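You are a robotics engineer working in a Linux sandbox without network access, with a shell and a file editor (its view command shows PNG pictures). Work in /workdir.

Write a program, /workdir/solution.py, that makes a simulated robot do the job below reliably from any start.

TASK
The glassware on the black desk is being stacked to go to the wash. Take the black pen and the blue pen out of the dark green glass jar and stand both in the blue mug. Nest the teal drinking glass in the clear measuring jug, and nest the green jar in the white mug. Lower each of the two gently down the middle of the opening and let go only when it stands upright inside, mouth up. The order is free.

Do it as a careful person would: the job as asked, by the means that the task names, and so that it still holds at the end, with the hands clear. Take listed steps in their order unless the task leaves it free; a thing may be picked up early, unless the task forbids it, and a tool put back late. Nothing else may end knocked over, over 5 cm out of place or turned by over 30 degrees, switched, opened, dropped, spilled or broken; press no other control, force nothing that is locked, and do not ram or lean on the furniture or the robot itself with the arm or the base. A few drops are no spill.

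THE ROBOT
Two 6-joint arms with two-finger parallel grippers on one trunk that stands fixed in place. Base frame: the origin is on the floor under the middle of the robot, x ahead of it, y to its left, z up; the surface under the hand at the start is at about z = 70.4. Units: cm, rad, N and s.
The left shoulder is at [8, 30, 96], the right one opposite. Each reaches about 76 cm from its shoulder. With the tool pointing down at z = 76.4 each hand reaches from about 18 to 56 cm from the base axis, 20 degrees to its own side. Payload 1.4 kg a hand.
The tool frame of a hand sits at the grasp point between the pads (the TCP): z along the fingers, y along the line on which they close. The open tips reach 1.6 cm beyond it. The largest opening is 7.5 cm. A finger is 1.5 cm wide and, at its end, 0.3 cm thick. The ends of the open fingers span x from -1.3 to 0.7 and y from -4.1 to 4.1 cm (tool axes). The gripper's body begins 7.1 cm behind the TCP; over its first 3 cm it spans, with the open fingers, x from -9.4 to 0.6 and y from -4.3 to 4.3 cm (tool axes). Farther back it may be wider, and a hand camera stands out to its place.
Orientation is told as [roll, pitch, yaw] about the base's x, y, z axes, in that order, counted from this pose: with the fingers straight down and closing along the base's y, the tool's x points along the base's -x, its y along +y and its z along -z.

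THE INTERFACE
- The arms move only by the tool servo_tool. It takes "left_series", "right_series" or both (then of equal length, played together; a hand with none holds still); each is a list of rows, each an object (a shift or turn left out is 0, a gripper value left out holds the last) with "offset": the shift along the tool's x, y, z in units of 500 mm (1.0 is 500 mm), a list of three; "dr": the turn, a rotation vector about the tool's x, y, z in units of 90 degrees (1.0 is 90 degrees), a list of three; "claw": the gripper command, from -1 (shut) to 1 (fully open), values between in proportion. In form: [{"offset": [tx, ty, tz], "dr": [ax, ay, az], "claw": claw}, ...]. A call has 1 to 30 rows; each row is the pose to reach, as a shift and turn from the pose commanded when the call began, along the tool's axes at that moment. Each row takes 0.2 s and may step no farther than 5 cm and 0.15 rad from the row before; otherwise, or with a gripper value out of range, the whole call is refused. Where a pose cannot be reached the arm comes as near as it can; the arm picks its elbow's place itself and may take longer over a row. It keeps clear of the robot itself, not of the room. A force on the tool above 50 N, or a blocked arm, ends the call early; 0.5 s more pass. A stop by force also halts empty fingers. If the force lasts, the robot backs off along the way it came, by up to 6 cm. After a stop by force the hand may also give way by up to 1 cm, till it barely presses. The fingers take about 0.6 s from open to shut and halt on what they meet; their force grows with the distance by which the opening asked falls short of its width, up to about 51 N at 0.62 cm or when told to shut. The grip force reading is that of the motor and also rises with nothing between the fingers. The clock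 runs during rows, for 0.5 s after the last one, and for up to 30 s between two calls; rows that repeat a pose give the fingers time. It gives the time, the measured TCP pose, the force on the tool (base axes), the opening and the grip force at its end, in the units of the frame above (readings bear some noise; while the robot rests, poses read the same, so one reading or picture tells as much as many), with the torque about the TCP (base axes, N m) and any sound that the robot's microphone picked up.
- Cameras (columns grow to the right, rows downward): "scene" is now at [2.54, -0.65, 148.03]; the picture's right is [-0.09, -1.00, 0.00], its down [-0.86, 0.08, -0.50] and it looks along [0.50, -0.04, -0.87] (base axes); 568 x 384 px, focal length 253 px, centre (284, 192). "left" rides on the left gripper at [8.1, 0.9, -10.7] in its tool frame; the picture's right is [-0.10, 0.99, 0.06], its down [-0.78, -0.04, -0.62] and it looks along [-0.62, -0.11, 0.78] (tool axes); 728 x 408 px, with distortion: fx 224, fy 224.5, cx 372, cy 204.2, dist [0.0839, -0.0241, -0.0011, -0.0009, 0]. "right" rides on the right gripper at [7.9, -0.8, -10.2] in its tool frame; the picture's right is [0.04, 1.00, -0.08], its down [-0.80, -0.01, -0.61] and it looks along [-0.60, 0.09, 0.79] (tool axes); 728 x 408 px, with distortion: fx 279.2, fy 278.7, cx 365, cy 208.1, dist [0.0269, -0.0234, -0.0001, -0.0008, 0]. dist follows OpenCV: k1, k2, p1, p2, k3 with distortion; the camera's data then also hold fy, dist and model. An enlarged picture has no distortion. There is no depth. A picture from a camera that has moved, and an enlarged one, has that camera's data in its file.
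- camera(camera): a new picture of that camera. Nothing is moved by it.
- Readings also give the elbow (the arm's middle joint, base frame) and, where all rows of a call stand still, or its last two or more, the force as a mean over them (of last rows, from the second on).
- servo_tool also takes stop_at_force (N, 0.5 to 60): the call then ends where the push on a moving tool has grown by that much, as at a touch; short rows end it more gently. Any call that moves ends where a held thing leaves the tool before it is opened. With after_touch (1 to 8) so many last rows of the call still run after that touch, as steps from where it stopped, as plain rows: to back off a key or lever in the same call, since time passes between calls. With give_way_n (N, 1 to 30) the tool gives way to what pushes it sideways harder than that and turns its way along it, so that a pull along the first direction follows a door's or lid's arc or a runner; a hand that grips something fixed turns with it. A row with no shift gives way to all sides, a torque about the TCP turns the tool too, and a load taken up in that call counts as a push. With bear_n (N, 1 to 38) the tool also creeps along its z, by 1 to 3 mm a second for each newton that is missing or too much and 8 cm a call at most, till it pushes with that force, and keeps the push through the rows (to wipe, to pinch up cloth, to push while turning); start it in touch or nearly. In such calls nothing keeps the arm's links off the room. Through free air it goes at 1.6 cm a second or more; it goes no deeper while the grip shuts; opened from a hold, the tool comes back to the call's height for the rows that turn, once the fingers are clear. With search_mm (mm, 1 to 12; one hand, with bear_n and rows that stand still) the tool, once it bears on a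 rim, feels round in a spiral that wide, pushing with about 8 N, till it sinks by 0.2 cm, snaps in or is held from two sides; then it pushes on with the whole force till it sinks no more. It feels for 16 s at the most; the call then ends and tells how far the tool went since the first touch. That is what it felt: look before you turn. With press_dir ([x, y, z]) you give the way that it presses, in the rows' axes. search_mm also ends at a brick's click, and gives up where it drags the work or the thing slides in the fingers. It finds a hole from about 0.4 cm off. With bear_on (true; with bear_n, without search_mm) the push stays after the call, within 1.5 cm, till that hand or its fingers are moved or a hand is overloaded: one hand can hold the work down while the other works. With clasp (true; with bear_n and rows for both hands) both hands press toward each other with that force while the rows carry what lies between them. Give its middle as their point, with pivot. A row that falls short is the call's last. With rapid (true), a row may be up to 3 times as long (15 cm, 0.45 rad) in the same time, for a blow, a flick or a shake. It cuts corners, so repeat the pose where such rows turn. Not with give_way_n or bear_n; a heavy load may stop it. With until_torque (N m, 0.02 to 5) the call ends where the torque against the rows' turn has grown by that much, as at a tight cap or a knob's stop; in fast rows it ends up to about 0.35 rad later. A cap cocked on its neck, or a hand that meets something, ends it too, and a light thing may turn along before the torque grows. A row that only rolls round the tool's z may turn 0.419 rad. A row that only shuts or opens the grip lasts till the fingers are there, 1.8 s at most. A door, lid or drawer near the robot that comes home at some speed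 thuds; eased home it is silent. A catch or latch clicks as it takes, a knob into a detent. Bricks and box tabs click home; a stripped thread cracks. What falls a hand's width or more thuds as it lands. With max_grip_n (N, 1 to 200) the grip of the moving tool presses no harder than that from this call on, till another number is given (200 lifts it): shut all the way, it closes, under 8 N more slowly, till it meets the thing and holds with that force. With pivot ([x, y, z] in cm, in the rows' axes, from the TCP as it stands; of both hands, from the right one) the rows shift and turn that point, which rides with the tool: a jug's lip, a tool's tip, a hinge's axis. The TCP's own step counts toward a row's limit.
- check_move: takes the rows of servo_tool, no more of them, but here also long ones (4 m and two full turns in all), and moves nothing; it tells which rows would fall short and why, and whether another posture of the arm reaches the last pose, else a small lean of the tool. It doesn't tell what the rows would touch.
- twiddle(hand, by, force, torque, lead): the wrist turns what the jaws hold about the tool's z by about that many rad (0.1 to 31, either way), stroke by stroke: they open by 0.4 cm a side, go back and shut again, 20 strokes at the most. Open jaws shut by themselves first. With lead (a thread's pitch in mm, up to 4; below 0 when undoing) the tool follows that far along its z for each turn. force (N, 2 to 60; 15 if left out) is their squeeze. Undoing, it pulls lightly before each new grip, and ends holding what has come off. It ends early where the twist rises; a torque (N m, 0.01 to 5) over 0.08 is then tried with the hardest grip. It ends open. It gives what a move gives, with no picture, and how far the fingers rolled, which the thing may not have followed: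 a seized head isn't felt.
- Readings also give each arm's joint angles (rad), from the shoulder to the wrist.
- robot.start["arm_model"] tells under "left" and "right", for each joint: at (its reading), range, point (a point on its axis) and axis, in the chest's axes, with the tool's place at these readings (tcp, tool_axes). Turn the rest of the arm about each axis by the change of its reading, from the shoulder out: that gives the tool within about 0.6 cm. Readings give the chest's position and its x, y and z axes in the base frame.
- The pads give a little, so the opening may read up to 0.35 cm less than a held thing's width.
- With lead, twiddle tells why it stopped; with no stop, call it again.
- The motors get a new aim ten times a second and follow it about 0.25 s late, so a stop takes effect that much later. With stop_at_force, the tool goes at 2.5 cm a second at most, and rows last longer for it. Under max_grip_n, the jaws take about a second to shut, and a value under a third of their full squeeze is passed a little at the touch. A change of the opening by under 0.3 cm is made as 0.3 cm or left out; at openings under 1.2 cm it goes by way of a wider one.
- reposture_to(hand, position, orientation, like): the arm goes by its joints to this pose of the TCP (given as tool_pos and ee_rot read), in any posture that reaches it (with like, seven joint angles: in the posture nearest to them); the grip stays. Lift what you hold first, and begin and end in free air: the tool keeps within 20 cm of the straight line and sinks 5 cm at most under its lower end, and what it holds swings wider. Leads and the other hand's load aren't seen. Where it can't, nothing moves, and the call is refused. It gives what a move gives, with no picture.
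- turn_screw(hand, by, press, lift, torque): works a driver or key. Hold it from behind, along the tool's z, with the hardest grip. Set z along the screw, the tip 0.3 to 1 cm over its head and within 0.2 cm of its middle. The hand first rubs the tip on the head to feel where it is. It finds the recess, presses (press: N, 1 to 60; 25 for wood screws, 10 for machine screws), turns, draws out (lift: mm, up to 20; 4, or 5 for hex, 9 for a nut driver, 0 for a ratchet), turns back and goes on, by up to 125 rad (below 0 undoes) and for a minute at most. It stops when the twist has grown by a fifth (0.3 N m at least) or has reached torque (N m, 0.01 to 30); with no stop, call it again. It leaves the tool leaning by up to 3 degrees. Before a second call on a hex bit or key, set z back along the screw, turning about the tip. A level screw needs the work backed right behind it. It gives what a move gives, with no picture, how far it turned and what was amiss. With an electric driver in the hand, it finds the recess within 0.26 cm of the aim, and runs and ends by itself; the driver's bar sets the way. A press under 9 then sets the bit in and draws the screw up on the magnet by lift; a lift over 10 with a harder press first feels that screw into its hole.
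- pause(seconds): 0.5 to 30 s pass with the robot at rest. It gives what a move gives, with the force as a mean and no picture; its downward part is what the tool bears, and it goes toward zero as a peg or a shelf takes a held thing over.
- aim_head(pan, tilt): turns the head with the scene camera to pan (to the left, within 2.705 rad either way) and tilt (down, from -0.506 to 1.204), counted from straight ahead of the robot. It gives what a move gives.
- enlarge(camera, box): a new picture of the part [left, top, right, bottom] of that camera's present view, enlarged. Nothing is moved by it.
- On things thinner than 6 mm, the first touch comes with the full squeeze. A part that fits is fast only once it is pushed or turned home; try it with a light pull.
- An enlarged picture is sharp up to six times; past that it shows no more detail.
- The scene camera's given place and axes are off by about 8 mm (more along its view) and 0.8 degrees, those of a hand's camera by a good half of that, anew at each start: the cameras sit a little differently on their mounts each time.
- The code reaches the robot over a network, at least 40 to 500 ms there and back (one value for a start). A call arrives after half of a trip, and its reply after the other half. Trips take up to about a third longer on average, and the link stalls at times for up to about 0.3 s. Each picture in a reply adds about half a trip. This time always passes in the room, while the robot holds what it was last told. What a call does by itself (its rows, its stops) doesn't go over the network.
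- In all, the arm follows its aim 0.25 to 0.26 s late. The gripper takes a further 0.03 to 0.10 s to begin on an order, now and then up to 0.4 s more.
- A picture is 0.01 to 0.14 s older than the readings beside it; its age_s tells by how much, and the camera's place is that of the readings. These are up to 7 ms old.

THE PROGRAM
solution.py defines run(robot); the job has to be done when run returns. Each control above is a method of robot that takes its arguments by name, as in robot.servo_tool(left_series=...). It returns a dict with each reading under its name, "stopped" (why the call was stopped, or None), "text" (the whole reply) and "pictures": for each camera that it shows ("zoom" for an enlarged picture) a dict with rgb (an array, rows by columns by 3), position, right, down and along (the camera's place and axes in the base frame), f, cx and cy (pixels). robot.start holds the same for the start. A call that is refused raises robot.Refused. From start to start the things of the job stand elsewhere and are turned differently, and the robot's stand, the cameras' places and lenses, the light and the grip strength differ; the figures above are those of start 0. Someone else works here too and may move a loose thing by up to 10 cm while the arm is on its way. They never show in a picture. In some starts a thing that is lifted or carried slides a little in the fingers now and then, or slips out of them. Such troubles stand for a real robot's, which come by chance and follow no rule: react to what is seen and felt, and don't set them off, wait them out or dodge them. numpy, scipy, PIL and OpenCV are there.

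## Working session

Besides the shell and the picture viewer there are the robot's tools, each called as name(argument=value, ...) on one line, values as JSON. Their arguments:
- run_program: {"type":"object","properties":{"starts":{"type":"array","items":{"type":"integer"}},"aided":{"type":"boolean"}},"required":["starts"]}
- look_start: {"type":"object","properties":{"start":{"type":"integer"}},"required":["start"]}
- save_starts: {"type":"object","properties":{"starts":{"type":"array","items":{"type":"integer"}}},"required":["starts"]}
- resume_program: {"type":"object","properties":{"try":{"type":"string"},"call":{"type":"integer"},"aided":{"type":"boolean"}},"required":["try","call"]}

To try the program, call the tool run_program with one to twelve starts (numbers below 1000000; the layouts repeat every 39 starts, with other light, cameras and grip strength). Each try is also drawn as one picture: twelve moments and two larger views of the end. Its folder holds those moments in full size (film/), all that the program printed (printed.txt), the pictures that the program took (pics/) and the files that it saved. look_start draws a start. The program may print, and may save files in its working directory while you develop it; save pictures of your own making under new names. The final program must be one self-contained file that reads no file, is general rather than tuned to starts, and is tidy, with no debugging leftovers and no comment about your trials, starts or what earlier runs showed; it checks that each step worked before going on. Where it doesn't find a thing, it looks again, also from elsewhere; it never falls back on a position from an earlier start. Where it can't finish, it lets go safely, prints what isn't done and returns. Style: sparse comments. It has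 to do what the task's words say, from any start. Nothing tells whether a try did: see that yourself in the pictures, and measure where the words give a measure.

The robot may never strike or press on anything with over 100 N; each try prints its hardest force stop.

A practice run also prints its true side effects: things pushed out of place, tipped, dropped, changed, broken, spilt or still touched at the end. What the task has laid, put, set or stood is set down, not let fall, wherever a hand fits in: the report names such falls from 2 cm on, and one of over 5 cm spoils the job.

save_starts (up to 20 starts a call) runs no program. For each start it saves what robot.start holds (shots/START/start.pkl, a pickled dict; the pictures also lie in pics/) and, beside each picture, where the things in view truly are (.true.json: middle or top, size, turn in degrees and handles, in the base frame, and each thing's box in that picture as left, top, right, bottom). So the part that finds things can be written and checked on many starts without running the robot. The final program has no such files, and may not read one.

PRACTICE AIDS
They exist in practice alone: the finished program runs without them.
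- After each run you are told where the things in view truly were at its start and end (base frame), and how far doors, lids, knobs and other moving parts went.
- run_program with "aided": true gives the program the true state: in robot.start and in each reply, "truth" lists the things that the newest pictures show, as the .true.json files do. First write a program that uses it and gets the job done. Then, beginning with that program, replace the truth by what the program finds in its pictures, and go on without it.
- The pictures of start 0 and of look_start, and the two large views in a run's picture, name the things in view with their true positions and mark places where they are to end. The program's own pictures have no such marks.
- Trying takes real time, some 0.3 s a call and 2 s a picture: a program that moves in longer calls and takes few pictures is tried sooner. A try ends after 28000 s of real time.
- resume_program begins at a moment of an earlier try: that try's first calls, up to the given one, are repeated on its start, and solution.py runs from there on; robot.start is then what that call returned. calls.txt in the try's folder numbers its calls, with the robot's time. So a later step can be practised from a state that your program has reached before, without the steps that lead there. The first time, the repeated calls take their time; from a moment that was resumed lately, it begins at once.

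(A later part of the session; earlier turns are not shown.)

```bash
cd /workdir && cat src/c_world.py src/d_plan.py
```

```text
# ------------------------------------------------------------------------------------- world

Trace = namedtuple('Trace', 'kind points part pixels normals scale')


class World:
    """What is known of the vessels, the furniture and the errors of the robot's readings."""

    RESIDUAL = np.array([0.1] * 3 + [0.003] * 3)

    def __init__(self):
        spreads = {'desk': [5.0], 'scene': [0.5, 0.5, 1.0] + [0.01] * 3, 'head': [0.0007] * 3}
        for side in SIDES:
            spreads[side, 'offsets'] = np.radians([1, 0.8, 0.8, 2, 2.5, 4])
            spreads[side, 'gains'] = [0.003] * 6
            spreads[side, 'mount'] = [0.2] * 3 + [0.006] * 3
            spreads[side, 'rest'] = self.RESIDUAL
        # A vessel has x, y, height of its foot over the desk, two tilts and its own height.
        spreads.update({kind: [0.0] * 6 for kind in SHAPES})
        ends = np.cumsum([len(s) for s in spreads.values()])
        self.at = {name: np.arange(end - len(s), end) for (name, s), end in zip(spreads.items(), ends)}
        self.state = np.zeros(ends[-1])
        self.state[self.at['desk']] = 74.0
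        for side in SIDES:
            self.state[self.at[side, 'gains']] = JOINT_GAINS[side]
        self.cov = np.diag(np.concatenate(list(spreads.values()))**2)
        self.known = []
        self.held = {}
        self.mounts = {side: np.zeros(3) for side in SIDES}
        self.pens, self.homes = {}, dict.fromkeys(PENS, 'jar')
        self.synth = self.last_tools = None
        self.rng = np.random.default_rng(0)

    @property
    def desk(self):
        return self.state[self.at['desk'][0]]

    def height(self, kind):
        return self.state[self.at[kind][5]]

    def foot(self, kind):
        return self.state[self.at[kind][:3]] + self.desk * UP

    def middle(self, kind):
        return self.foot(kind) + self.height(kind) / 2 * UP

    def seat(self, kind):
        return self.foot(kind) + SHAPES[kind].floor * self.height(kind) * UP

    def mouth(self, kind):
        return self.foot(kind) + self.height(kind) * UP

    def bores(self, kind):
        """Inner radii at the floor and at the mouth."""
        shape = SHAPES[kind]
        return (np.array([shape.foot - shape.heel, shape.mouth]) - shape.wall) * self.height(kind)

    def within(self, kind, target):
        return kind != target and norm((self.foot(kind) - self.foot(target))[:2]) < 4

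    def mates(self, name, kind):
        """The ends of the other pens in this vessel."""
        return [ends for mate, ends in self.pens.items() if mate != name and self.homes[mate] == kind]

    def pen_size(self):
        return PEN_LENGTH * self.height('jar'), PEN_RADIUS * self.height('jar')

    def loosen(self, name, spread):
        index = self.at[name][:len(spread)]
        self.cov[index, index] += np.square(spread)

    def fade(self, name, keep, spread):
        index = self.at[name][:len(spread)]
        self.state[index] *= keep
        self.cov[index] *= keep
        self.cov[:, index] *= keep
        self.loosen(name, np.sqrt(1 - keep**2) * np.asarray(spread))

    def put(self, kind, values, spread):
        self.fade(kind, 0, spread)
        self.state[self.at[kind][:len(values)]] = values

    def take(self, kind, side, tool):
        self.held[kind] = (side, inv(tool) @ pose(self.foot(kind)))
        self.put(kind, [0] * 5, [0.2, 0.2, 0.1, 0, 0])

    def jiggle(self, kind, shift, swing):
        """Allow for a vessel having shifted and, if it is held, swung about its rim."""
        self.loosen(kind, [shift] * (3 if kind in self.held else 2))
        if kind in self.held:
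            lever = 0.9 * self.height(kind)
            swings = swing * np.array([[0, lever, 0, 1, 0, 0], [-lever, 0, 0, 0, 1, 0]])
            self.cov[np.ix_(self.at[kind], self.at[kind])] += swings.T @ swings

    def leave(self, kind, foot):
        self.held.pop(kind, None)
        self.put(kind, [*(foot - self.desk * UP), 0, 0], [0.3, 0.3, 0, 0, 0])

    def tool_error(self, side, told, state=None):
        """Shift and turn from a tool pose as it is read to where the tool truly is."""
        state = self.state if state is None else state
        offsets, gains, mount, rest = (state[..., self.at[side, name]]
                                       for name in ('offsets', 'gains', 'mount', 'rest'))
        steps = offsets + gains * posture(side, told).angles
        error = np.einsum('...j,...jk->...k', steps, jacobian(side, told)) + rest
        return [error[..., part] + np.einsum('...jk,...k->...j', told[..., :3, :3], mount[..., part])
                for part in (slice(3), slice(3, 6))]

    def true_tool(self, side, told, state=None):
        return moved(told, *self.tool_error(side, told, state))

    def told_tool(self, side, true, rounds=3):
        told = true
        for _ in range(rounds):
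            shift, turn = self.tool_error(side, told)
            told = moved(true, -shift, -turn)
        return told

    def camera(self, view, state):
        if view.camera == 'scene':
            error = state[..., self.at['scene']]
            return view.told @ pose(error[..., :3], error[..., 3:] + state[..., self.at['head']])
        told = view.tools[view.camera]
        return (self.true_tool(view.camera, told, state) @ pose(-self.mounts[view.camera])
                @ inv(told) @ view.told)

    def vessel(self, kind, tools, state=None):
        state = self.state if state is None else state
        x, y, z, roll, pitch, _ = np.moveaxis(state[..., self.at[kind]], -1, 0)
        if kind not in self.held:
            return pose(vec(x, y, z + state[..., self.at['desk'][0]]), vec(roll, pitch, 0))
        side, grip = self.held[kind]
        return self.true_tool(side, tools[side], state) @ grip @ pose(vec(x, y, z), vec(roll, pitch, 0))

    def frame(self, kind, tools, state=None):
        """The vessel's pose, scaled by its height."""
        height = (self.state if state is None else state)[..., self.at[kind][5]]
        return self.vessel(kind, tools, state) * vec(height, height, height, 1)[..., None, :]

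    def place(self, view):
        """Set the view's pose, and mask what the arms cover in it."""
        view.pose = self.camera(view, self.state)
        view.frames = {kind: self.frame(kind, view.tools) for kind in self.known}
        view.covered[:] = 0
        for side in SIDES:
            tool, opening = self.true_tool(side, view.tools[side]), view.reading[side + '_grip_width']
            for hull in finger_hulls(opening):
                corners = apply(tool, hull)
                if side == view.camera or apply(inv(view.pose), corners)[:, 2].min() > 2:
                    pixels = cv2.convexHull(view.project(corners).clip(-9000, 9000).astype(np.int32))
                    margin = 0.8 * view.focal / norm(tool[:3, 3] - view.eye)
                    cv2.fillConvexPoly(view.covered, pixels, 1)
                    cv2.polylines(view.covered, [pixels], True, 1, int(margin) + 1)
            if side != view.camera:
                centres, radii = body_balls(side, tool, opening)
                depths = apply(inv(view.pose), centres)[:, 2]
                for (u, v), radius, depth in zip(view.project(centres), radii, depths):
                    if depth > radius:
                        cv2.circle(view.covered, (int(u), int(v)),
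                                   int((radius + 0.4) * view.focal / depth), 1, -1)

    def trace(self, view, kind):
        """The part of a vessel's outline that the view should show."""
        frame = view.frames[kind]
        local, normals, seen, part = outline(kind, apply(inv(frame), [view.eye])[0])
        points = apply(frame, local)
        pixels = view.project(points)
        seen = seen & view.shows(pixels)
        for front in view.frames:
            nested = front == 'jug' and norm((frame - view.frames[front])[:2, 3]) < 4
            if front != kind and not nested:
                seen &= ~behind(front, view.frames[front], view.eye, points)
        normals = unit((normals @ frame[:3, :3].T @ view.pose[:3, :3])[:, :2])
        scale = view.focal / norm(points.mean(0) - view.eye)
        return Trace(kind, local[seen], part[seen], pixels[seen], normals[seen], scale)

    def linearise(self, view, kinds, root):
        """Traces, each with how its pixels move along the columns of root."""
        self.place(view)
        traces = [t for t in (self.trace(view, kind) for kind in kinds) if len(t.part) >= 8]
        states = self.state + 0.01 * root.T
        cameras = self.camera(view, states)
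        return [(t, 100 * (view.project(apply(self.frame(t.kind, view.tools, states), t.points),
                                        cameras) - t.pixels)) for t in traces]

    def update(self, view, kinds):
        """Fit these vessels' outlines: a random search over what is uncertain, then the edges."""
        values, vectors = np.linalg.eigh(self.cov)
        root = (vectors * np.sqrt(abs(values)))[:, values > 1e-12]
        prior, step = self.state, np.zeros(root.shape[1])
        for spread in (1.3, 0.6, 0.25, 0.1):
            fits = self.linearise(view, kinds, root)
            blurs = [spread * np.sqrt((slopes**2).sum(0).mean()) for _, slopes in fits]
            if max(blurs, default=0) < 2:
                break
            tries = spread * self.rng.normal(size=(3000, len(step)))
            tries[0] = 0
            shown = np.concatenate([slopes.reshape(len(step), -1) for _, slopes in fits], 1)
            ways, sizes, _ = np.linalg.svd(shown, full_matrices=False)
            ways = ways[:, :6][:, spread * sizes[:6] > 6]
            tries = tries @ ways @ ways.T
            merit = -0.5 * ((step + tries)**2).sum(1)
            for (t, slopes), blur in zip(fits, blurs):
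                pixels = t.pixels + np.tensordot(tries, slopes, 1)
                outward = np.clip(0.35 * blur, 2.5, 1.5 * t.scale) * t.normals
                merit += (view.contrast(t.kind, t.part, pixels, outward) * view.shows(pixels)).sum(1) * (
                    0.5 if t.kind == 'jug' else 1)
            step = step + tries[merit.argmax()]
            self.state = prior + root @ step
        for reach in (7, 5, 3, 3):
            info, pull = np.eye(len(step)), -step
            view.matches = {}
            for t, slopes in self.linearise(view, kinds, root):
                distance, noise, clear = view.edges(t, reach)
                weight = clear / (1 + (3 * distance / reach / noise)**2)**2 / (1.3 * noise)**2
                # Blur and glare swell an outline by an unknown part of a pixel.
                weight = np.diag(weight) - np.outer(weight, weight) / (weight.sum() + 0.4**-2)
                rows = (slopes * t.normals).sum(-1)
                info, pull = info + rows @ weight @ rows.T, pull + rows @ weight @ (distance - 0.25)
                view.matches[t.kind] = (np.mean((clear > 0) & (abs(distance) < 1.3 * noise)), len(t.part))
            step = step + np.linalg.solve(info, pull)
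            self.state = prior + root @ step
        self.cov = root @ inv(info) @ root.T
        self.place(view)

    def observe(self, view, kinds=None):
        """Learn from the vessels that the view shows where they are expected; return those."""
        kinds = list(self.known if kinds is None else kinds)
        self.fade('head', 0, [0.0007] * 3)
        for side in SIDES:
            shift, turn = difference((self.last_tools or view.tools)[side], view.tools[side])
            self.fade((side, 'rest'), np.exp(-norm(shift) / 15 - norm(turn) / 0.6), self.RESIDUAL)
        self.last_tools = view.tools
        for kind in kinds:
            self.loosen(kind, [0.03, 0.03])
        state, cov, matches = self.state, self.cov, {}
        while True:
            self.update(view, kinds)
            matches.update(view.matches)
            worst = min(view.matches, key=view.matches.get, default=None)
            if worst is None or view.matches[worst][0] >= 0.55:
                break
            kinds.remove(worst)
            self.state, self.cov = state, cov
        view.matches = matches
        return {kind for kind, (share, count) in matches.items() if share >= 0.55 and count >= 16}

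    def confirm(self, views, kinds, slack):
        """Learn from these views, allowing for more change if need be; return the vessels not seen."""
        before, fits = (self.state, self.cov, self.last_tools), []
        for extra in (0, 0.5, 1):
            self.state, self.cov, self.last_tools = before[0].copy(), before[1].copy(), before[2]
            for kind in kinds:
                self.jiggle(kind, slack + 0.7 * extra, 0.2 * (slack + extra))
            for view in views:
                if view.camera in SIDES:
                    self.loosen((view.camera, 'rest'), 3 * extra * self.RESIDUAL)
                self.observe(view)
            shares, counts = np.transpose([[view.matches.get(kind, (0, 0)) for kind in kinds] for view in views])
            hits = (shares * counts).sum(1)
            missing = [kind for kind, hit, count in zip(kinds, hits, counts.sum(1)) if hit < max(0.48 * count, 14)]
            fits.append((hits.sum() / (counts.sum() + 1) - len(missing) - 0.06 * extra, missing, self.state, self.cov))
            log('confirm', kinds, extra, fits[-1][:2]) if extra or (shares[counts >= 16] < 0.55).any() else 0
            if not missing and (shares[counts >= 16] >= 0.55).all():
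                break
        _, missing, *fitted = max(fits, key=lambda fit: fit[0])
        self.state, self.cov = before[:2] if missing else fitted
        for view in views:
            self.place(view)
        return missing

    def candidates(self, view, kind):
        """The likeliest (x, y, height) for a vessel that stands on the desk, best first."""
        shape = SHAPES[kind]
        sizes = [self.height(kind)] if kind in self.known else np.geomspace(shape.low, shape.high, 5)
        tries = vec(*grid(np.arange(12, 95, 0.7), np.arange(-90, 90, 0.7), sizes))
        body = vec(tries[:, 0], tries[:, 1], self.desk + 0.4 * tries[:, 2])
        body += unit((view.eye - body) * (1, 1, 0)) * shape.foot * tries[:, 2:]
        pixels = view.project(body)[:, None]
        keep = view.shows(pixels)[:, 0]
        if kind in ('white', 'jug'):
            keep &= sample(view.image, pixels)[:, 0].min(1) > (70 if kind == 'white' else 30)
        else:
            keep &= view.colour(kind, pixels)[:, 0] > 0.4
        for neighbour in self.known:
            if neighbour != kind and neighbour not in self.held:
                apart = norm(tries[:, :2] - self.foot(neighbour)[:2], axis=1)
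                keep &= (apart > 6) & (apart < 70)
        tries, found = tries[keep], []
        if not len(tries):
            return found

        def merits(places, width):
            feet, heights = vec(places[:, 0], places[:, 1], self.desk), places[:, 2:]
            local, normals, seen, part = outline(kind, (view.eye - feet) / heights, 4)
            spots = view.project(feet[:, None] + heights[:, None] * local)
            blur = np.maximum(width * view.focal / norm(feet - view.eye, axis=1), 1.5)
            outward = unit((normals @ view.pose[:3, :3])[..., :2]) * blur[:, None, None]
            shown = seen & view.shows(spots)
            return ((view.contrast(kind, part, spots, outward) * shown).sum(1)
                    / np.maximum(shown.sum(1), 20))

        merit = np.concatenate([merits(tries[i:i + 8000], 0.7) for i in range(0, len(tries), 8000)])
        while len(found) < 6 and merit.max() > 0.35:
            best = tries[merit.argmax()]
            merit[norm(tries[:, :2] - best[:2], axis=1) < 4] = 0
            near = best + self.rng.normal(size=(600, 3)) * (0.4, 0.4, 0.4 * (len(sizes) > 1))
            fine = merits(near, 0.3)
            found.append((fine.max(), *near[fine.argmax()]))
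        return [place for value, *place in sorted(found, reverse=True) if value > 0.45]

    def adopt(self, view, kind, place):
        """Accept a vessel at a new place if its outline fits there."""
        state, cov, known = self.state.copy(), self.cov.copy(), list(self.known)
        x, y, height = place
        if kind in known:
            self.put(kind, [x, y, 0, 0, 0], [0.7, 0.7, 0, 0, 0])
        else:
            self.put(kind, [x, y, 0, 0, 0, height], [0.7, 0.7, 0, 0, 0, 0.6])
            self.known.append(kind)
            # Were the desk higher, the same picture would show a nearer and smaller vessel.
            link = np.eye(len(state))
            link[self.at[kind][[0, 1, 5]], self.at['desk'][0]] = (
                np.r_[view.eye[:2] - (x, y), -height] / (view.eye[2] - self.desk))
            self.cov = link @ self.cov @ link.T
        if kind in self.observe(view) and view.matches[kind][0] > 0.62 and view.matches[kind][1] >= 28:
            return True
        self.state, self.cov, self.known = state, cov, known
        self.place(view)
        return False

    def fit_pen(self, views, name, build, tries, spread, mates=()):
        """Refine the best of these tries; build turns them into a pen's ends and a prior merit."""
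        radius = self.pen_size()[1]
        for shrink in (1, 0.5, 0.2, 0):
            ends, merit = build(tries)
            total, count = np.sum([view.pen_evidence(name, ends, radius, mates) for view in views], 0)
            merit = merit + total / (0.7 * count + 0.3 * np.median(count) + 3) - sum(
                segment_gap(along(ends, 8)[:, 5:], mate).min(1) < 1.5 * radius for mate in mates)
            best = tries[np.argsort(-merit)[:int(1 + 25 * shrink)]].repeat(60, 0)
            tries = best + shrink * np.asarray(spread) * self.rng.normal(size=best.shape)
        return ends[merit.argmax()], merit.max()

    def standing_pen(self, views, name, kind):
        """The best fit for a pen that stands in this vessel, and its merit."""
        length, radius = self.pen_size()
        room, centres = self.bores(kind) - radius + 0.15, np.array([self.seat(kind), self.mouth(kind)])

        def build(tries):
            offsets = tries / np.maximum(norm(tries, axis=-1) / room, 1)[..., None]
            ends = centres + vec(offsets[..., 0], offsets[..., 1], 0)
            ends[:, 1] = ends[:, 0] + length * unit(ends[:, 1] - ends[:, 0])
            # A pen at rest mostly stands upright or leans on the rim.
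            unrest = np.minimum(norm(offsets[:, 1] - offsets[:, 0], axis=1), room[1] - norm(offsets[:, 1], axis=1))
            return ends, -0.05 * unrest.clip(0.1, 0.8)

        return self.fit_pen(views, name, build, self.rng.uniform(-1, 1, (6000, 2, 2)) * room[:, None],
                            [[0.7], [0.25]], self.mates(name, kind))

    def sighted_pen(self, view, name):
        """The best fit for a known pen, shifted across the view's line of sight, and its merit."""
        ends = self.pens[name]
        sight = unit(ends[1] - view.eye)

        def build(tries):
            shifts = tries - np.outer(tries @ sight, sight)
            return ends + shifts[:, None], -0.1 * (shifts**2).sum(1)

        return self.fit_pen([view], name, build, 0.6 * self.rng.normal(size=(800, 3)), 0.15)

    def held_pen(self, views, name, tool, grip):
        """The best fit for a pen that may have slid or swung between the fingers, and its merit."""
        spread = np.array([0.3, 0.1, 0.4, 0.1])

        def build(tries):
            slips = pose(tries[:, :3], vec(0, tries[:, 3], 0))
            return apply(tool @ slips, grip), -0.02 * norm(tries / spread, axis=1)

        return self.fit_pen(views, name, build, 2 * spread * self.rng.normal(size=(2500, 4)), spread / 3)

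    def fit_mount(self, side, views):
        """Find how far the hand's camera sits from where it is told, by the open fingers."""
        view, best = views[0], np.zeros(3)
        field = np.mean([v.edge_field() for v in views], 0)
        camera, (points, ways) = inv(view.tools[side]) @ view.told, finger_edges(side)
        double = 2 * bearing(view.project(points + 0.1 * ways, camera) - view.project(points, camera))
        for blur, span in ((3, 1.3), (1, 0.35), (1, 0.1)):
            tries = best + span * vec(*grid(*[np.linspace(-1, 1, 17)] * 3))
            found = sample(cv2.GaussianBlur(field, (0, 0), blur),
                           view.project(points + tries[:, None], camera))
            best = tries[(found * vec(np.cos(double), np.sin(double))).sum((1, 2)).argmin()]
        self.mounts[side] = best

    def fit_synth(self, views):
        """Place the furniture by the synthesizer's wooden cheek, its last keys and the screen."""
        size = self.desk / SYNTH_DESK
        cheek = np.linspace(-5.5, 20, 14)
        top = np.interp(cheek, (-6.8, 8.3, 22), (12, 13.2, 24.5))
        keys = np.linspace(0, 10, 7)
        probes = [('wood', 1, vec(cheek, -2.3, top)), ('wood', -1, vec(cheek, -0.4, top)),
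                  ('wood', 0.5, vec(cheek, -3.3, 7)), ('wood', -0.5, vec(cheek, -4.3, 4)),
                  ('wood', -0.4, vec(-8, -2.3, [3, 4, 5])), ('pale', 0.5, vec(-5.5, keys, 11.4)),
                  ('pale', -0.5, vec(-8.5, keys, 11))]
        for inset in (-1.1, -0.4, 0.4, 1.1):
            weight = 0.3 * np.sign(inset)
            probes += [('pale', weight, vec(26.3, -30.1 - inset, np.linspace(15, 45, 8))),
                       ('pale', weight, vec(26.3, np.linspace(-33, -85, 10), 12.8 + inset))]
        maps = []
        for view in views:
            r, g, b = np.moveaxis(view.image, -1, 0)
            wood = np.minimum(r - g, 1.5 * (g - b)) / (r + 12) / 0.12 - 0.7
            maps.append({'wood': wood.clip(0, 1), 'pale': (view.image.min(-1) / 50 - 1.2).clip(0, 1)})
        feet = np.array([self.foot(kind) for kind in self.known])

        def frames(tries):
            return pose(vec(tries[:, 0], tries[:, 1], self.desk), vec(0, 0, tries[:, 2]))

        def merits(tries, used):
            total = 0
            for name, weight, points in used:
                points, found, count = apply(frames(tries), size * points), 0, 0
                for view, colours in zip(views, maps):
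                    pixels = view.project(points)
                    shown = view.shows(pixels)
                    found, count = found + sample(colours[name], pixels) * shown, count + shown
                total = total + weight * (found / np.maximum(count, 1)).mean(1)
            return total

        tries = vec(*grid(np.arange(8, 80, 1.2), np.arange(-45, 85, 1.2), np.arange(-1.2, 1.2, 0.07)))
        for foot in feet:
            way = foot[:2] - tries[:, :2]
            aside = way[:, 0] * np.sin(tries[:, 2]) - way[:, 1] * np.cos(tries[:, 2])
            tries = tries[(aside > 5) & (norm(way, axis=1) < 85)]
        tries = tries[merits(tries, [('wood', 1, probes[0][2][1::4])]) > 0.2]
        if not len(tries):
            return False
        for spread in (1, 0.5, 0.2):
            best = tries[np.argsort(-merits(tries, probes))[:8]]
            tries = best.repeat(200, 0) + spread * self.rng.normal(size=(1600, 3)) * (0.8, 0.8, 0.04)
        merit = merits(tries, probes)
        if merit.max() > 1.0:
            self.synth = frames(tries)[merit.argmax()]
        return self.synth is not None


# ---------------------------------------------------------------------------------- planning

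IMPOSSIBLE = 200.0


def corner_gap(*outside):
    """Distance to a convex body, given how far outside each of its faces a point is."""
    outside = np.array(outside)
    return norm(outside.clip(0), axis=0) + outside.max(0).clip(max=0)


class Planner:
    """Rates tool poses for one arm by reach and clearance, and finds ways between them."""

    def __init__(self, world, side, other_tool, opening, load=None):
        self.world, self.side, self.opening, self.load = world, side, opening, load
        self.other_arm = np.vstack([body_balls(other(side), other_tool, FULL_OPENING)[0][[6, 11, 15, 18, 20]],
                                    other_tool[:3, 3]])

    def gaps(self, centres, radii, spare=()):
        world, gaps = self.world, []
        x, y, z = np.moveaxis(centres, -1, 0)
        for kind in world.known:
            if kind in spare or kind in world.held:
                continue
            shape, foot, height = SHAPES[kind], world.foot(kind), world.height(kind)
            away, over = np.hypot(x - foot[0], y - foot[1]), z - foot[2]
            gaps.append(corner_gap(away - shape.mouth * height - (kind == 'jug'), over - height))
            if shape.handle:  # it may be on any side, so its ring is avoided but not forbidden
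                gaps.append(np.maximum(corner_gap(away - shape.handle * height, over - 0.87 * height) + 1,
                                       radii + 0.2))
            if kind in world.homes.values():
                pens = corner_gap(away - 1.45 * shape.mouth * height, over - 1.33 * world.height('jar'))
                gaps.append(np.maximum(pens, radii + (1.5 if kind == 'blue' else -9)))
        gaps.append(corner_gap(x - 15, abs(y) - 40, z - 90.5))
        if world.synth is not None:
            size = world.desk / SYNTH_DESK
            x, y, z = np.moveaxis(apply(inv(world.synth), centres), -1, 0) / size
            gaps += [size * corner_gap(*faces) for faces in (
                (-8.5 - x, -3.6 - y, z - 14),  # keyboard
                (5 - x, -3.6 - y, 0.77 * (z - 14) - 0.64 * (x - 5)),  # sloping panel
                (13 - x, -7.5 - y, 25 - z),  # case on top
                (-27 - x, x + 13, 23 - y, z - 35),  # guitar bag
                (26 - x, y + 27.8, 10 - z),  # monitor
                (-x, y + 88, z - 30))]  # laptop
        return (np.min(gaps, 0) - radii).min(-1)

    def cost(self, tools, spare=()):
        """The fingers and the load may come as near as they like to the spared vessels."""
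        told = self.world.told_tool(self.side, tools, 1)
        room = np.minimum(posture(self.side, tools).room, posture(self.side, told).room)
        cost = 25 * (1 - room / 0.2).clip(0)**2 + IMPOSSIBLE * (room < 0)
        centres, radii = body_balls(self.side, tools, self.opening)
        gap = np.min([self.gaps(centres, radii), (centres[..., 2] - radii).min(-1) - self.world.desk - 4,
                      norm(centres[..., ::2, None, :] - self.other_arm, axis=-1).min((-1, -2)) - 10], 0)
        ends = finger_balls(self.opening)
        ends = ends if self.load is None else np.vstack([ends, self.load])
        tips = apply(tools, ends[:, :3])
        gap = np.minimum(gap, self.gaps(tips, ends[:, 3], spare))
        for pen in self.world.mates(None, 'blue'):
            clear = (segment_gap(centres, pen) - radii).min(-1)
            if 'blue' not in spare:
                clear = np.minimum(clear, (segment_gap(tips, pen) - ends[:, 3]).min(-1))
            cost = cost + 20 * (1 - clear / 3).clip(0, 2)**2
        return cost + 20 * (1 - gap / 3.5).clip(0)**2 + IMPOSSIBLE * (gap < 0)

    def route(self, start, goal, spare=()):
        """Two poses on the way and the goal. The spared vessels count only away from the ends."""
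        ends, parts, rng = np.array([start, goal]), np.arange(1, 8) / 7, self.world.rng
        inward = unit((shoulder(self.side) - ends[:, :3, 3]) * (1, 1, 0))
        aside = np.cross(UP, inward)
        floor = self.cost(ends, spare)
        # Each via pose: part of the way toward the other end, up, inward, aside, pitch.
        centre, spread = np.array([[0.15, 4, 2, 0, 0.05]] * 2), np.array([0.2, 6, 6, 5, 0.15])
        for shrink in (1, 0.6, 0.35, 0.2):
            tries = centre + shrink * spread * rng.normal(size=(90, 2, 5))
            tries[0], tries[1] = centre, (0.33, 0, 0, 0, 0)
            vias = [moved(between(ends[i], ends[1 - i], t[:, 0].clip(0, 0.5)),
                          t[:, [1]].clip(0) * UP + t[:, [2]] * inward[i] + t[:, [3]] * aside[i],
                          t[:, [4]] * aside[i]) for i, t in enumerate(tries.swapaxes(0, 1))]
            legs = list(zip([start + 0 * vias[0]] + vias, vias + [goal + 0 * vias[0]]))
            path = np.concatenate([between(a, b, parts) for a, b in legs], 1)
            near = norm(path[:, :, None, :3, 3] - ends[:, :3, 3], axis=-1) < 2.5
            cost = (self.cost(path) - (near * floor).max(-1)).clip(0)
            if spare:
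                cost[near.any(-1)] = (self.cost(path[near.any(-1)], spare) - floor.max()).clip(0)
            high = 0 if self.load is None else 0.15 * path[..., 2, 3].mean(1)
            total = high + cost.mean(1) + 0.5 * cost.max(1) + sum(
                0.1 * norm(shift, axis=-1) + 1.5 * norm(turn, axis=-1)
                for shift, turn in (difference(a, b) for a, b in legs))
            best = total.argmin()
            centre = tries[best]
        if cost[best].max() > IMPOSSIBLE:
            raise Setback('no clear way for the %s arm' % self.side)
        return [vias[0][best], vias[1][best], goal]
```

```bash
cd /workdir && cat src/e_rig.py
```

```text
# ---------------------------------------------------------------------------- moving, looking

def rest_pose(side, swing):
    swing = swing * SIDES[side]
    raised = max(swing * SIDES[side], 0)
    return tool_pose(shoulder(side) + 20 * level(swing) + (10 + 7 * raised) * UP, swing, 0.4 + 0.36 * raised)


def perch(side, swing=0.1):
    """A place for a watching hand, close to its shoulder."""
    return shoulder(side) + 21 * level(swing * SIDES[side]) + 10 * UP


class Rig:
    """Moves the tools to true poses and takes pictures for the world model."""

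    def __init__(self, robot):
        self.robot, self.reading, self.world = robot, robot.start, World()
        self.lenses = robot.start['pictures']
        self.command = self.tools
        self.asked = {side: FULL_OPENING for side in SIDES}
        self.loads = {side: None for side in SIDES}
        self.play = {}
        first = {name: View(name, picture, self.reading) for name, picture in self.lenses.items()}
        self.brackets = {side: inv(self.tools[side]) @ first[side].told for side in SIDES}
        self.head = first['scene']

    @property
    def tools(self):
        return {side: read_pose(self.reading, side) for side in SIDES}

    def tool(self, side):
        return self.world.true_tool(side, read_pose(self.reading, side))

    def opening(self, side):
        return self.reading[side + '_grip_width']

    def planner(self, side, opening=None, laden=True):
        opening = opening or max(self.opening(side), self.asked[side])
        return Planner(self.world, side, self.tool(other(side)), opening, self.loads[side] if laden else None)

    def sag(self, side, tool):
        laden = any(holder == side for holder, _ in self.world.held.values())
        return laden * JOINT_SAG * jacobian(side, tool)[:, 2]

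    def send(self, side, commands, **options):
        for first in range(0, len(commands), 30):
            chunk = commands[first:first + 30]
            steps = inv(self.command[side]) @ chunk
            rows = [{'offset': (step[:3, 3] / 50).tolist(), 'dr': (turn / (np.pi / 2)).tolist(),
                     'claw': float(2 * self.asked[side] / FULL_OPENING - 1)}
                    for step, turn in zip(steps, turn_of(steps))]
            self.reading = self.robot.servo_tool(**{side + '_series': rows}, **options)
            self.command[side] = chunk[-1]
            shift, turn = difference(self.tools[side], chunk[-1])
            astray = norm(shift) > 5.5 or norm(turn) > 0.17
            if self.reading['stopped'] or 'out of reach' in self.reading['text']:
                log('resync', shift, turn, self.reading['text'].count('out of reach'))
                self.command[side] = self.tools[side]
            if self.reading['stopped'] or astray:
                raise Stopped(self.reading['stopped'] or 'the %s arm fell short' % side)

    def follow(self, side, goals, pace=2.5, **options):
        """Go through true poses, easing in and out; pace is the longest step of a row."""
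        told = [self.world.told_tool(side, goal) for goal in goals]
        knots = [self.command[side]] + [turned(side, tool, self.sag(side, tool)) for tool in told]
        lengths = [max(norm(shift) / pace, norm(turn) / 0.045 / pace, 1e-6)
                   for shift, turn in map(difference, knots, knots[1:])]
        marks = np.r_[0, np.cumsum(lengths)]
        count = int(marks[-1]) + 4
        speeds = np.minimum(np.minimum(np.arange(count) + 1, count - np.arange(count)), 4)
        places = np.interp(np.cumsum(speeds) / speeds.sum() * marks[-1], marks, np.arange(len(marks)))
        legs = np.minimum(places.astype(int), len(goals) - 1)
        self.send(side, np.array([between(knots[i], knots[i + 1], [place - i])[0]
                                  for i, place in zip(legs, places)]), **options)
        self.play.pop(side, None)

    def nudge(self, side, goal, pace=0.6):
        """Step to a nearby true pose, leading each joint by the lag that its friction causes."""
        before, (shift, turn) = self.tools[side], difference(self.tool(side), goal)
        wanted = joint_steps(side, before, moved(before, shift, turn))
        sag, usual = self.sag(side, before), JOINT_PLAY * norm(before[:3, 3] - shoulder(side))
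        lag = joint_steps(side, before, self.command[side]) - sag
        low, high = self.play.get(side, (-usual, usual))
        low, high = np.minimum(low, lag), np.maximum(high, lag)
        lead = (np.where(wanted > 0, high, low) - lag) * np.interp(abs(wanted), (0, 0.003, 0.02), (0, 0.75, 1))
        start = turned(side, self.command[side], lead)
        count = int(max(norm(shift), 15 * abs(wanted).max()) / pace) + 1
        self.send(side, np.concatenate([
            between(self.command[side], start, [0.45, 0.8]),
            between(start, moved(start, shift, turn), np.arange(1, count + 1) / count)]))
        went = joint_steps(side, before, self.tools[side])
        lag = (joint_steps(side, self.tools[side], self.command[side]) - sag).clip(-0.03, 0.03)
        self.play[side] = (np.where(went < -0.001, (lag + low) / 2, low - 0.003 * (wanted < -0.002)),
                           np.where(went > 0.001, (lag + high) / 2, high + 0.003 * (wanted > 0.002)))
        log('nudge', ' | '.join('%3.0f %3.0f %3.0f' % tuple(1000 * v) for v in np.c_[wanted, went, lag]), difference(goal, self.tool(side))[0])

    def settle(self, side, goal, within=0.1):
        for _ in range(5):
            shift, turn = difference(self.tool(side), goal)
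            if norm(shift * (1, 1, 0.4)) < within and norm(turn) < 0.08 * within:
                break
            self.nudge(side, goal)

    def travel(self, side, goal, spare=()):
        way = self.planner(side).route(self.tool(side), goal, spare)
        self.follow(side, way, 3.0 if self.loads[side] is None else 2.0)

    def grip(self, side, opening, **options):
        self.asked[side] = min(opening, FULL_OPENING)
        self.send(side, np.array([self.command[side]] * 4), **options)

    def release(self, side, opening):
        self.loads[side] = None
        self.grip(side, opening)

    def descend(self, side, goal, step=1.5):
        """Go down in short steps; return how far above goal something stopped the tool."""
        start = self.tool(side)
        count = int(norm(difference(start, goal)[0]) / step) + 1
        for stage in between(start, goal, np.arange(1, count + 1) / count):
            unpressed = self.command[side]
            for _ in range(2):
                self.nudge(side, stage, pace=0.4)
                log('descend', difference(stage, self.tool(side))[0], difference(self.command[side], self.tools[side])[0], self.reading[side + '_wrist_force'])
                if self.tool(side)[2, 3] - stage[2, 3] < 0.45:
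                    break
            else:
                gap = self.tool(side)[2, 3] - goal[2, 3]
                self.send(side, between(self.command[side], unpressed, [0.25, 0.5, 0.75]))
                self.play.pop(side)
                return gap
        return 0.0

    def rise(self, side, height):
        tool = self.tool(side)
        for part in (0.25, 1):
            self.nudge(side, moved(tool, part * height * UP))

    def back_off(self, side):
        lifts = np.arange(0, 17, 2.0)
        lift = lifts[(self.planner(side).cost(moved(self.tool(side), lifts[:, None] * UP)) + lifts).argmin()]
        if lift:
            self.rise(side, lift)

    def peer(self, side, target, place, turn=0.0, shyness=30):
        """Bring a hand near place, with its camera on target and its arm out of the head's view."""
        offset = place - shoulder(side)
        swings, outs, ups, turns, dips = grid(np.arange(-1.5, 1.51, 0.1), (-4, 0, 4), (0, 5),
                                              np.arange(-0.5, 0.51, 0.1), (-0.2, 0, 0.2))
        places = (shoulder(side) + np.maximum(norm(offset[:2]) + outs, 21)[:, None] * level(swings)
                  + (offset[2] + ups)[:, None] * UP)
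        ways = target - places
        aims = np.arctan2(norm(ways[:, :2], axis=1) + 13, 4 - ways[:, 2]) - 0.4
        tools = tool_pose(places, bearing(ways) + turns, aims + dips)
        centres, radii = body_balls(side, tools, FULL_OPENING)
        clear = (segment_gap(centres, np.array([self.head.eye, target])) - radii).min(-1)
        cost = (norm(places - place, axis=1) + 40 * (turns - turn)**2 + 80 * dips**2
                + shyness * (1 - clear / 6).clip(0, 1) + 3 * self.planner(side).cost(tools))
        shift, turn = difference(self.tool(side), tools[cost.argmin()])
        if norm(shift) > 3 or norm(turn) > 0.25:
            self.travel(side, tools[cost.argmin()])

    def watch(self, target, swing=0.1):
        """Draw the empty hands back to where their cameras see target."""
        for side in sorted(SIDES, key=lambda s: -norm(self.tool(s)[:2, 3] - shoulder(s)[:2])):
            if self.loads[side] is None:
                self.peer(side, target, perch(side, swing))

    def aim(self, pan, tilt):
        self.reading = self.robot.aim_head(pan=float(pan), tilt=float(min(tilt, 1.2)))
        self.head = View('scene', self.robot.camera(camera='scene')['pictures']['scene'], self.reading)
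        self.world.place(self.head)
        return self.head

    def look(self, camera, around=None, margin=0.0):
        """A new view; given points, enlarged to them and margin (cm) around them."""
        lens = self.lenses[camera]
        size = np.array(lens['rgb'].shape[1::-1], float)
        low, high = 0 * size, size
        if around is not None:
            eye = (self.world.camera(self.head, self.world.state) if camera == 'scene' else
                   self.tool(camera) @ pose(-self.world.mounts[camera]) @ self.brackets[camera])
            local = apply(inv(eye), np.reshape(around, (-1, 3)))
            rays = np.vstack([(local[:, :2] + s * margin) / local[:, 2:].clip(1) for s in (1, -1)])
            rays *= 1 + lens.get('dist', [0])[0] * (rays**2).sum(1, keepdims=True).clip(0, 1)
            pixels = np.clip(lens['f'] * rays + (lens['cx'], lens['cy']), 0, size)
            half = size * np.clip((np.ptp(pixels, axis=0) / size).max(), 1 / 5.5, 1) / 2
            middle = np.clip((pixels.min(0) + pixels.max(0)) / 2, half, size - half)
            low, high = middle - half, middle + half
        reply = self.robot.enlarge(camera=camera, box=np.r_[low, high].round().tolist())
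        view = View(camera, reply['pictures']['zoom'], self.reading)
        self.world.place(view)
        return view

    def search(self, view, kind):
        """Look for a vessel anywhere on the desk in a view that is still current."""
        world = self.world
        world.place(view)
        for x, y, height in world.candidates(view, kind)[:3]:
            near = view if view.camera != 'scene' else self.look(
                'scene', (x, y, world.desk + height / 2), 0.6 * height + 3)
            if world.adopt(near, kind, (x, y, height)):
                return True
        return False

    def face_work(self):
        way = np.mean([self.world.middle(kind) for kind in self.world.known], 0) - self.head.eye
        return self.aim(bearing(way) + 0.1, np.arctan2(-way[2], norm(way[:2])) - 0.05)

    def glance(self, side, target):
        """Hand views toward target from poses close to the robot."""
        views = []
        for swing, turn in ((0.4, 0), (0, 0.4), (-0.3, -0.4), (-0.7, 0.1)):
            self.peer(side, target, perch(side, swing), turn * SIDES[side], 0)
            views.append(self.look(side))
        self.peer(side, target, perch(side))
        self.world.fit_mount(side, views)
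        return views

    def survey(self):
        """Find the vessels and the synthesizer, and calibrate both hands on the vessels."""
        world, views = self.world, []

        def search_all(view):
            for kind in SHAPES:
                if kind not in world.known and (world.known or kind not in ('white', 'jug')):
                    self.search(view, kind)
            views.append(view)

        for side in SIDES:
            x, y, z = self.tool(side)[:3, 3]
            self.follow(side, [tool_pose((x, y, max(z, 101)), 0, 0.4), rest_pose(side, 0.1)], 3.0)
        for swing in (1.1, -0.7, 0.4):
            for side in SIDES:
                self.follow(side, [rest_pose(side, swing / 2), rest_pose(side, swing)], 3.0)
            for pan in (0, 0.8, -0.8):
                if len(world.known) < len(SHAPES):
                    search_all(self.aim(pan, 0.95))
            middle = np.array([50, 0, world.desk])
            if world.known:
                search_all(self.face_work())
                middle = np.mean([world.foot(kind) for kind in world.known], 0)
            for side in sorted(SIDES, key=lambda s: norm(middle - shoulder(s))):
                taken = self.glance(side, middle)
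                for view in taken:
                    world.observe(view)
                for view in taken:
                    search_all(view)
            for view in views:
                world.place(view)
            if len(world.known) == len(SHAPES) and world.fit_synth(views):
                return
        raise Setback('could not find: ' + ', '.join(
            [NAMES[kind] for kind in SHAPES if kind not in world.known] or ['the synthesizer']))

    def inspect(self, kinds, slack=0.15, also=()):
        """Look closely at these vessels with every camera; return the views and those not seen."""
        world, points = self.world, list(also)
        for kind in kinds:
            top = 1.7 if kind in world.homes.values() else 1
            points += list(apply(world.frame(kind, self.tools), [[0, 0, 0], [0, 0, top]]))
        margin = max(SHAPES[kind].mouth * world.height(kind) for kind in kinds) + 1.5
        hands = sorted(SIDES, key=lambda side: -norm(self.tool(side)[:3, 3] - points[-1]))
        views = [self.look(camera, points, margin) for camera in ('scene', *hands)]
        return views, world.confirm(views, kinds, slack)

    def refind(self, kind):
        """Search for a vessel that is no longer where it was."""
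        world = self.world
        for swing in (None, 0.1, 0.8, -0.5):
            if swing is not None:
                self.watch(world.foot(kind), swing)
            for camera in ('scene', *SIDES):
                if self.search(self.look(camera), kind) and not self.inspect([kind])[1]:
                    return
        raise Setback('lost sight of the ' + NAMES[kind])

    def locate(self, kind):
        """Close views of a standing vessel, wherever it is now."""
        views, missing = self.inspect([kind])
        if missing:
            self.refind(kind)
            views = self.inspect([kind])[0]
        return views

    def circle(self, kind):
        """Views of a vessel's mouth from all cameras, with two close ones from either side."""
        world = self.world
        self.watch(world.mouth(kind))
        views, mouth = self.locate(kind), world.mouth(kind)
        side = min(SIDES, key=lambda s: norm(mouth - shoulder(s)))
        for turn in (-0.5, 0.5):
            self.peer(side, mouth, mouth - 17 * level(bearing(mouth - shoulder(side)) + turn) + 13 * UP, 0, 0)
            views.append(self.look(side, [world.foot(kind), mouth + 6 * UP], 6))
            world.confirm(views[-1:], [kind], 0.05)
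        return views
```

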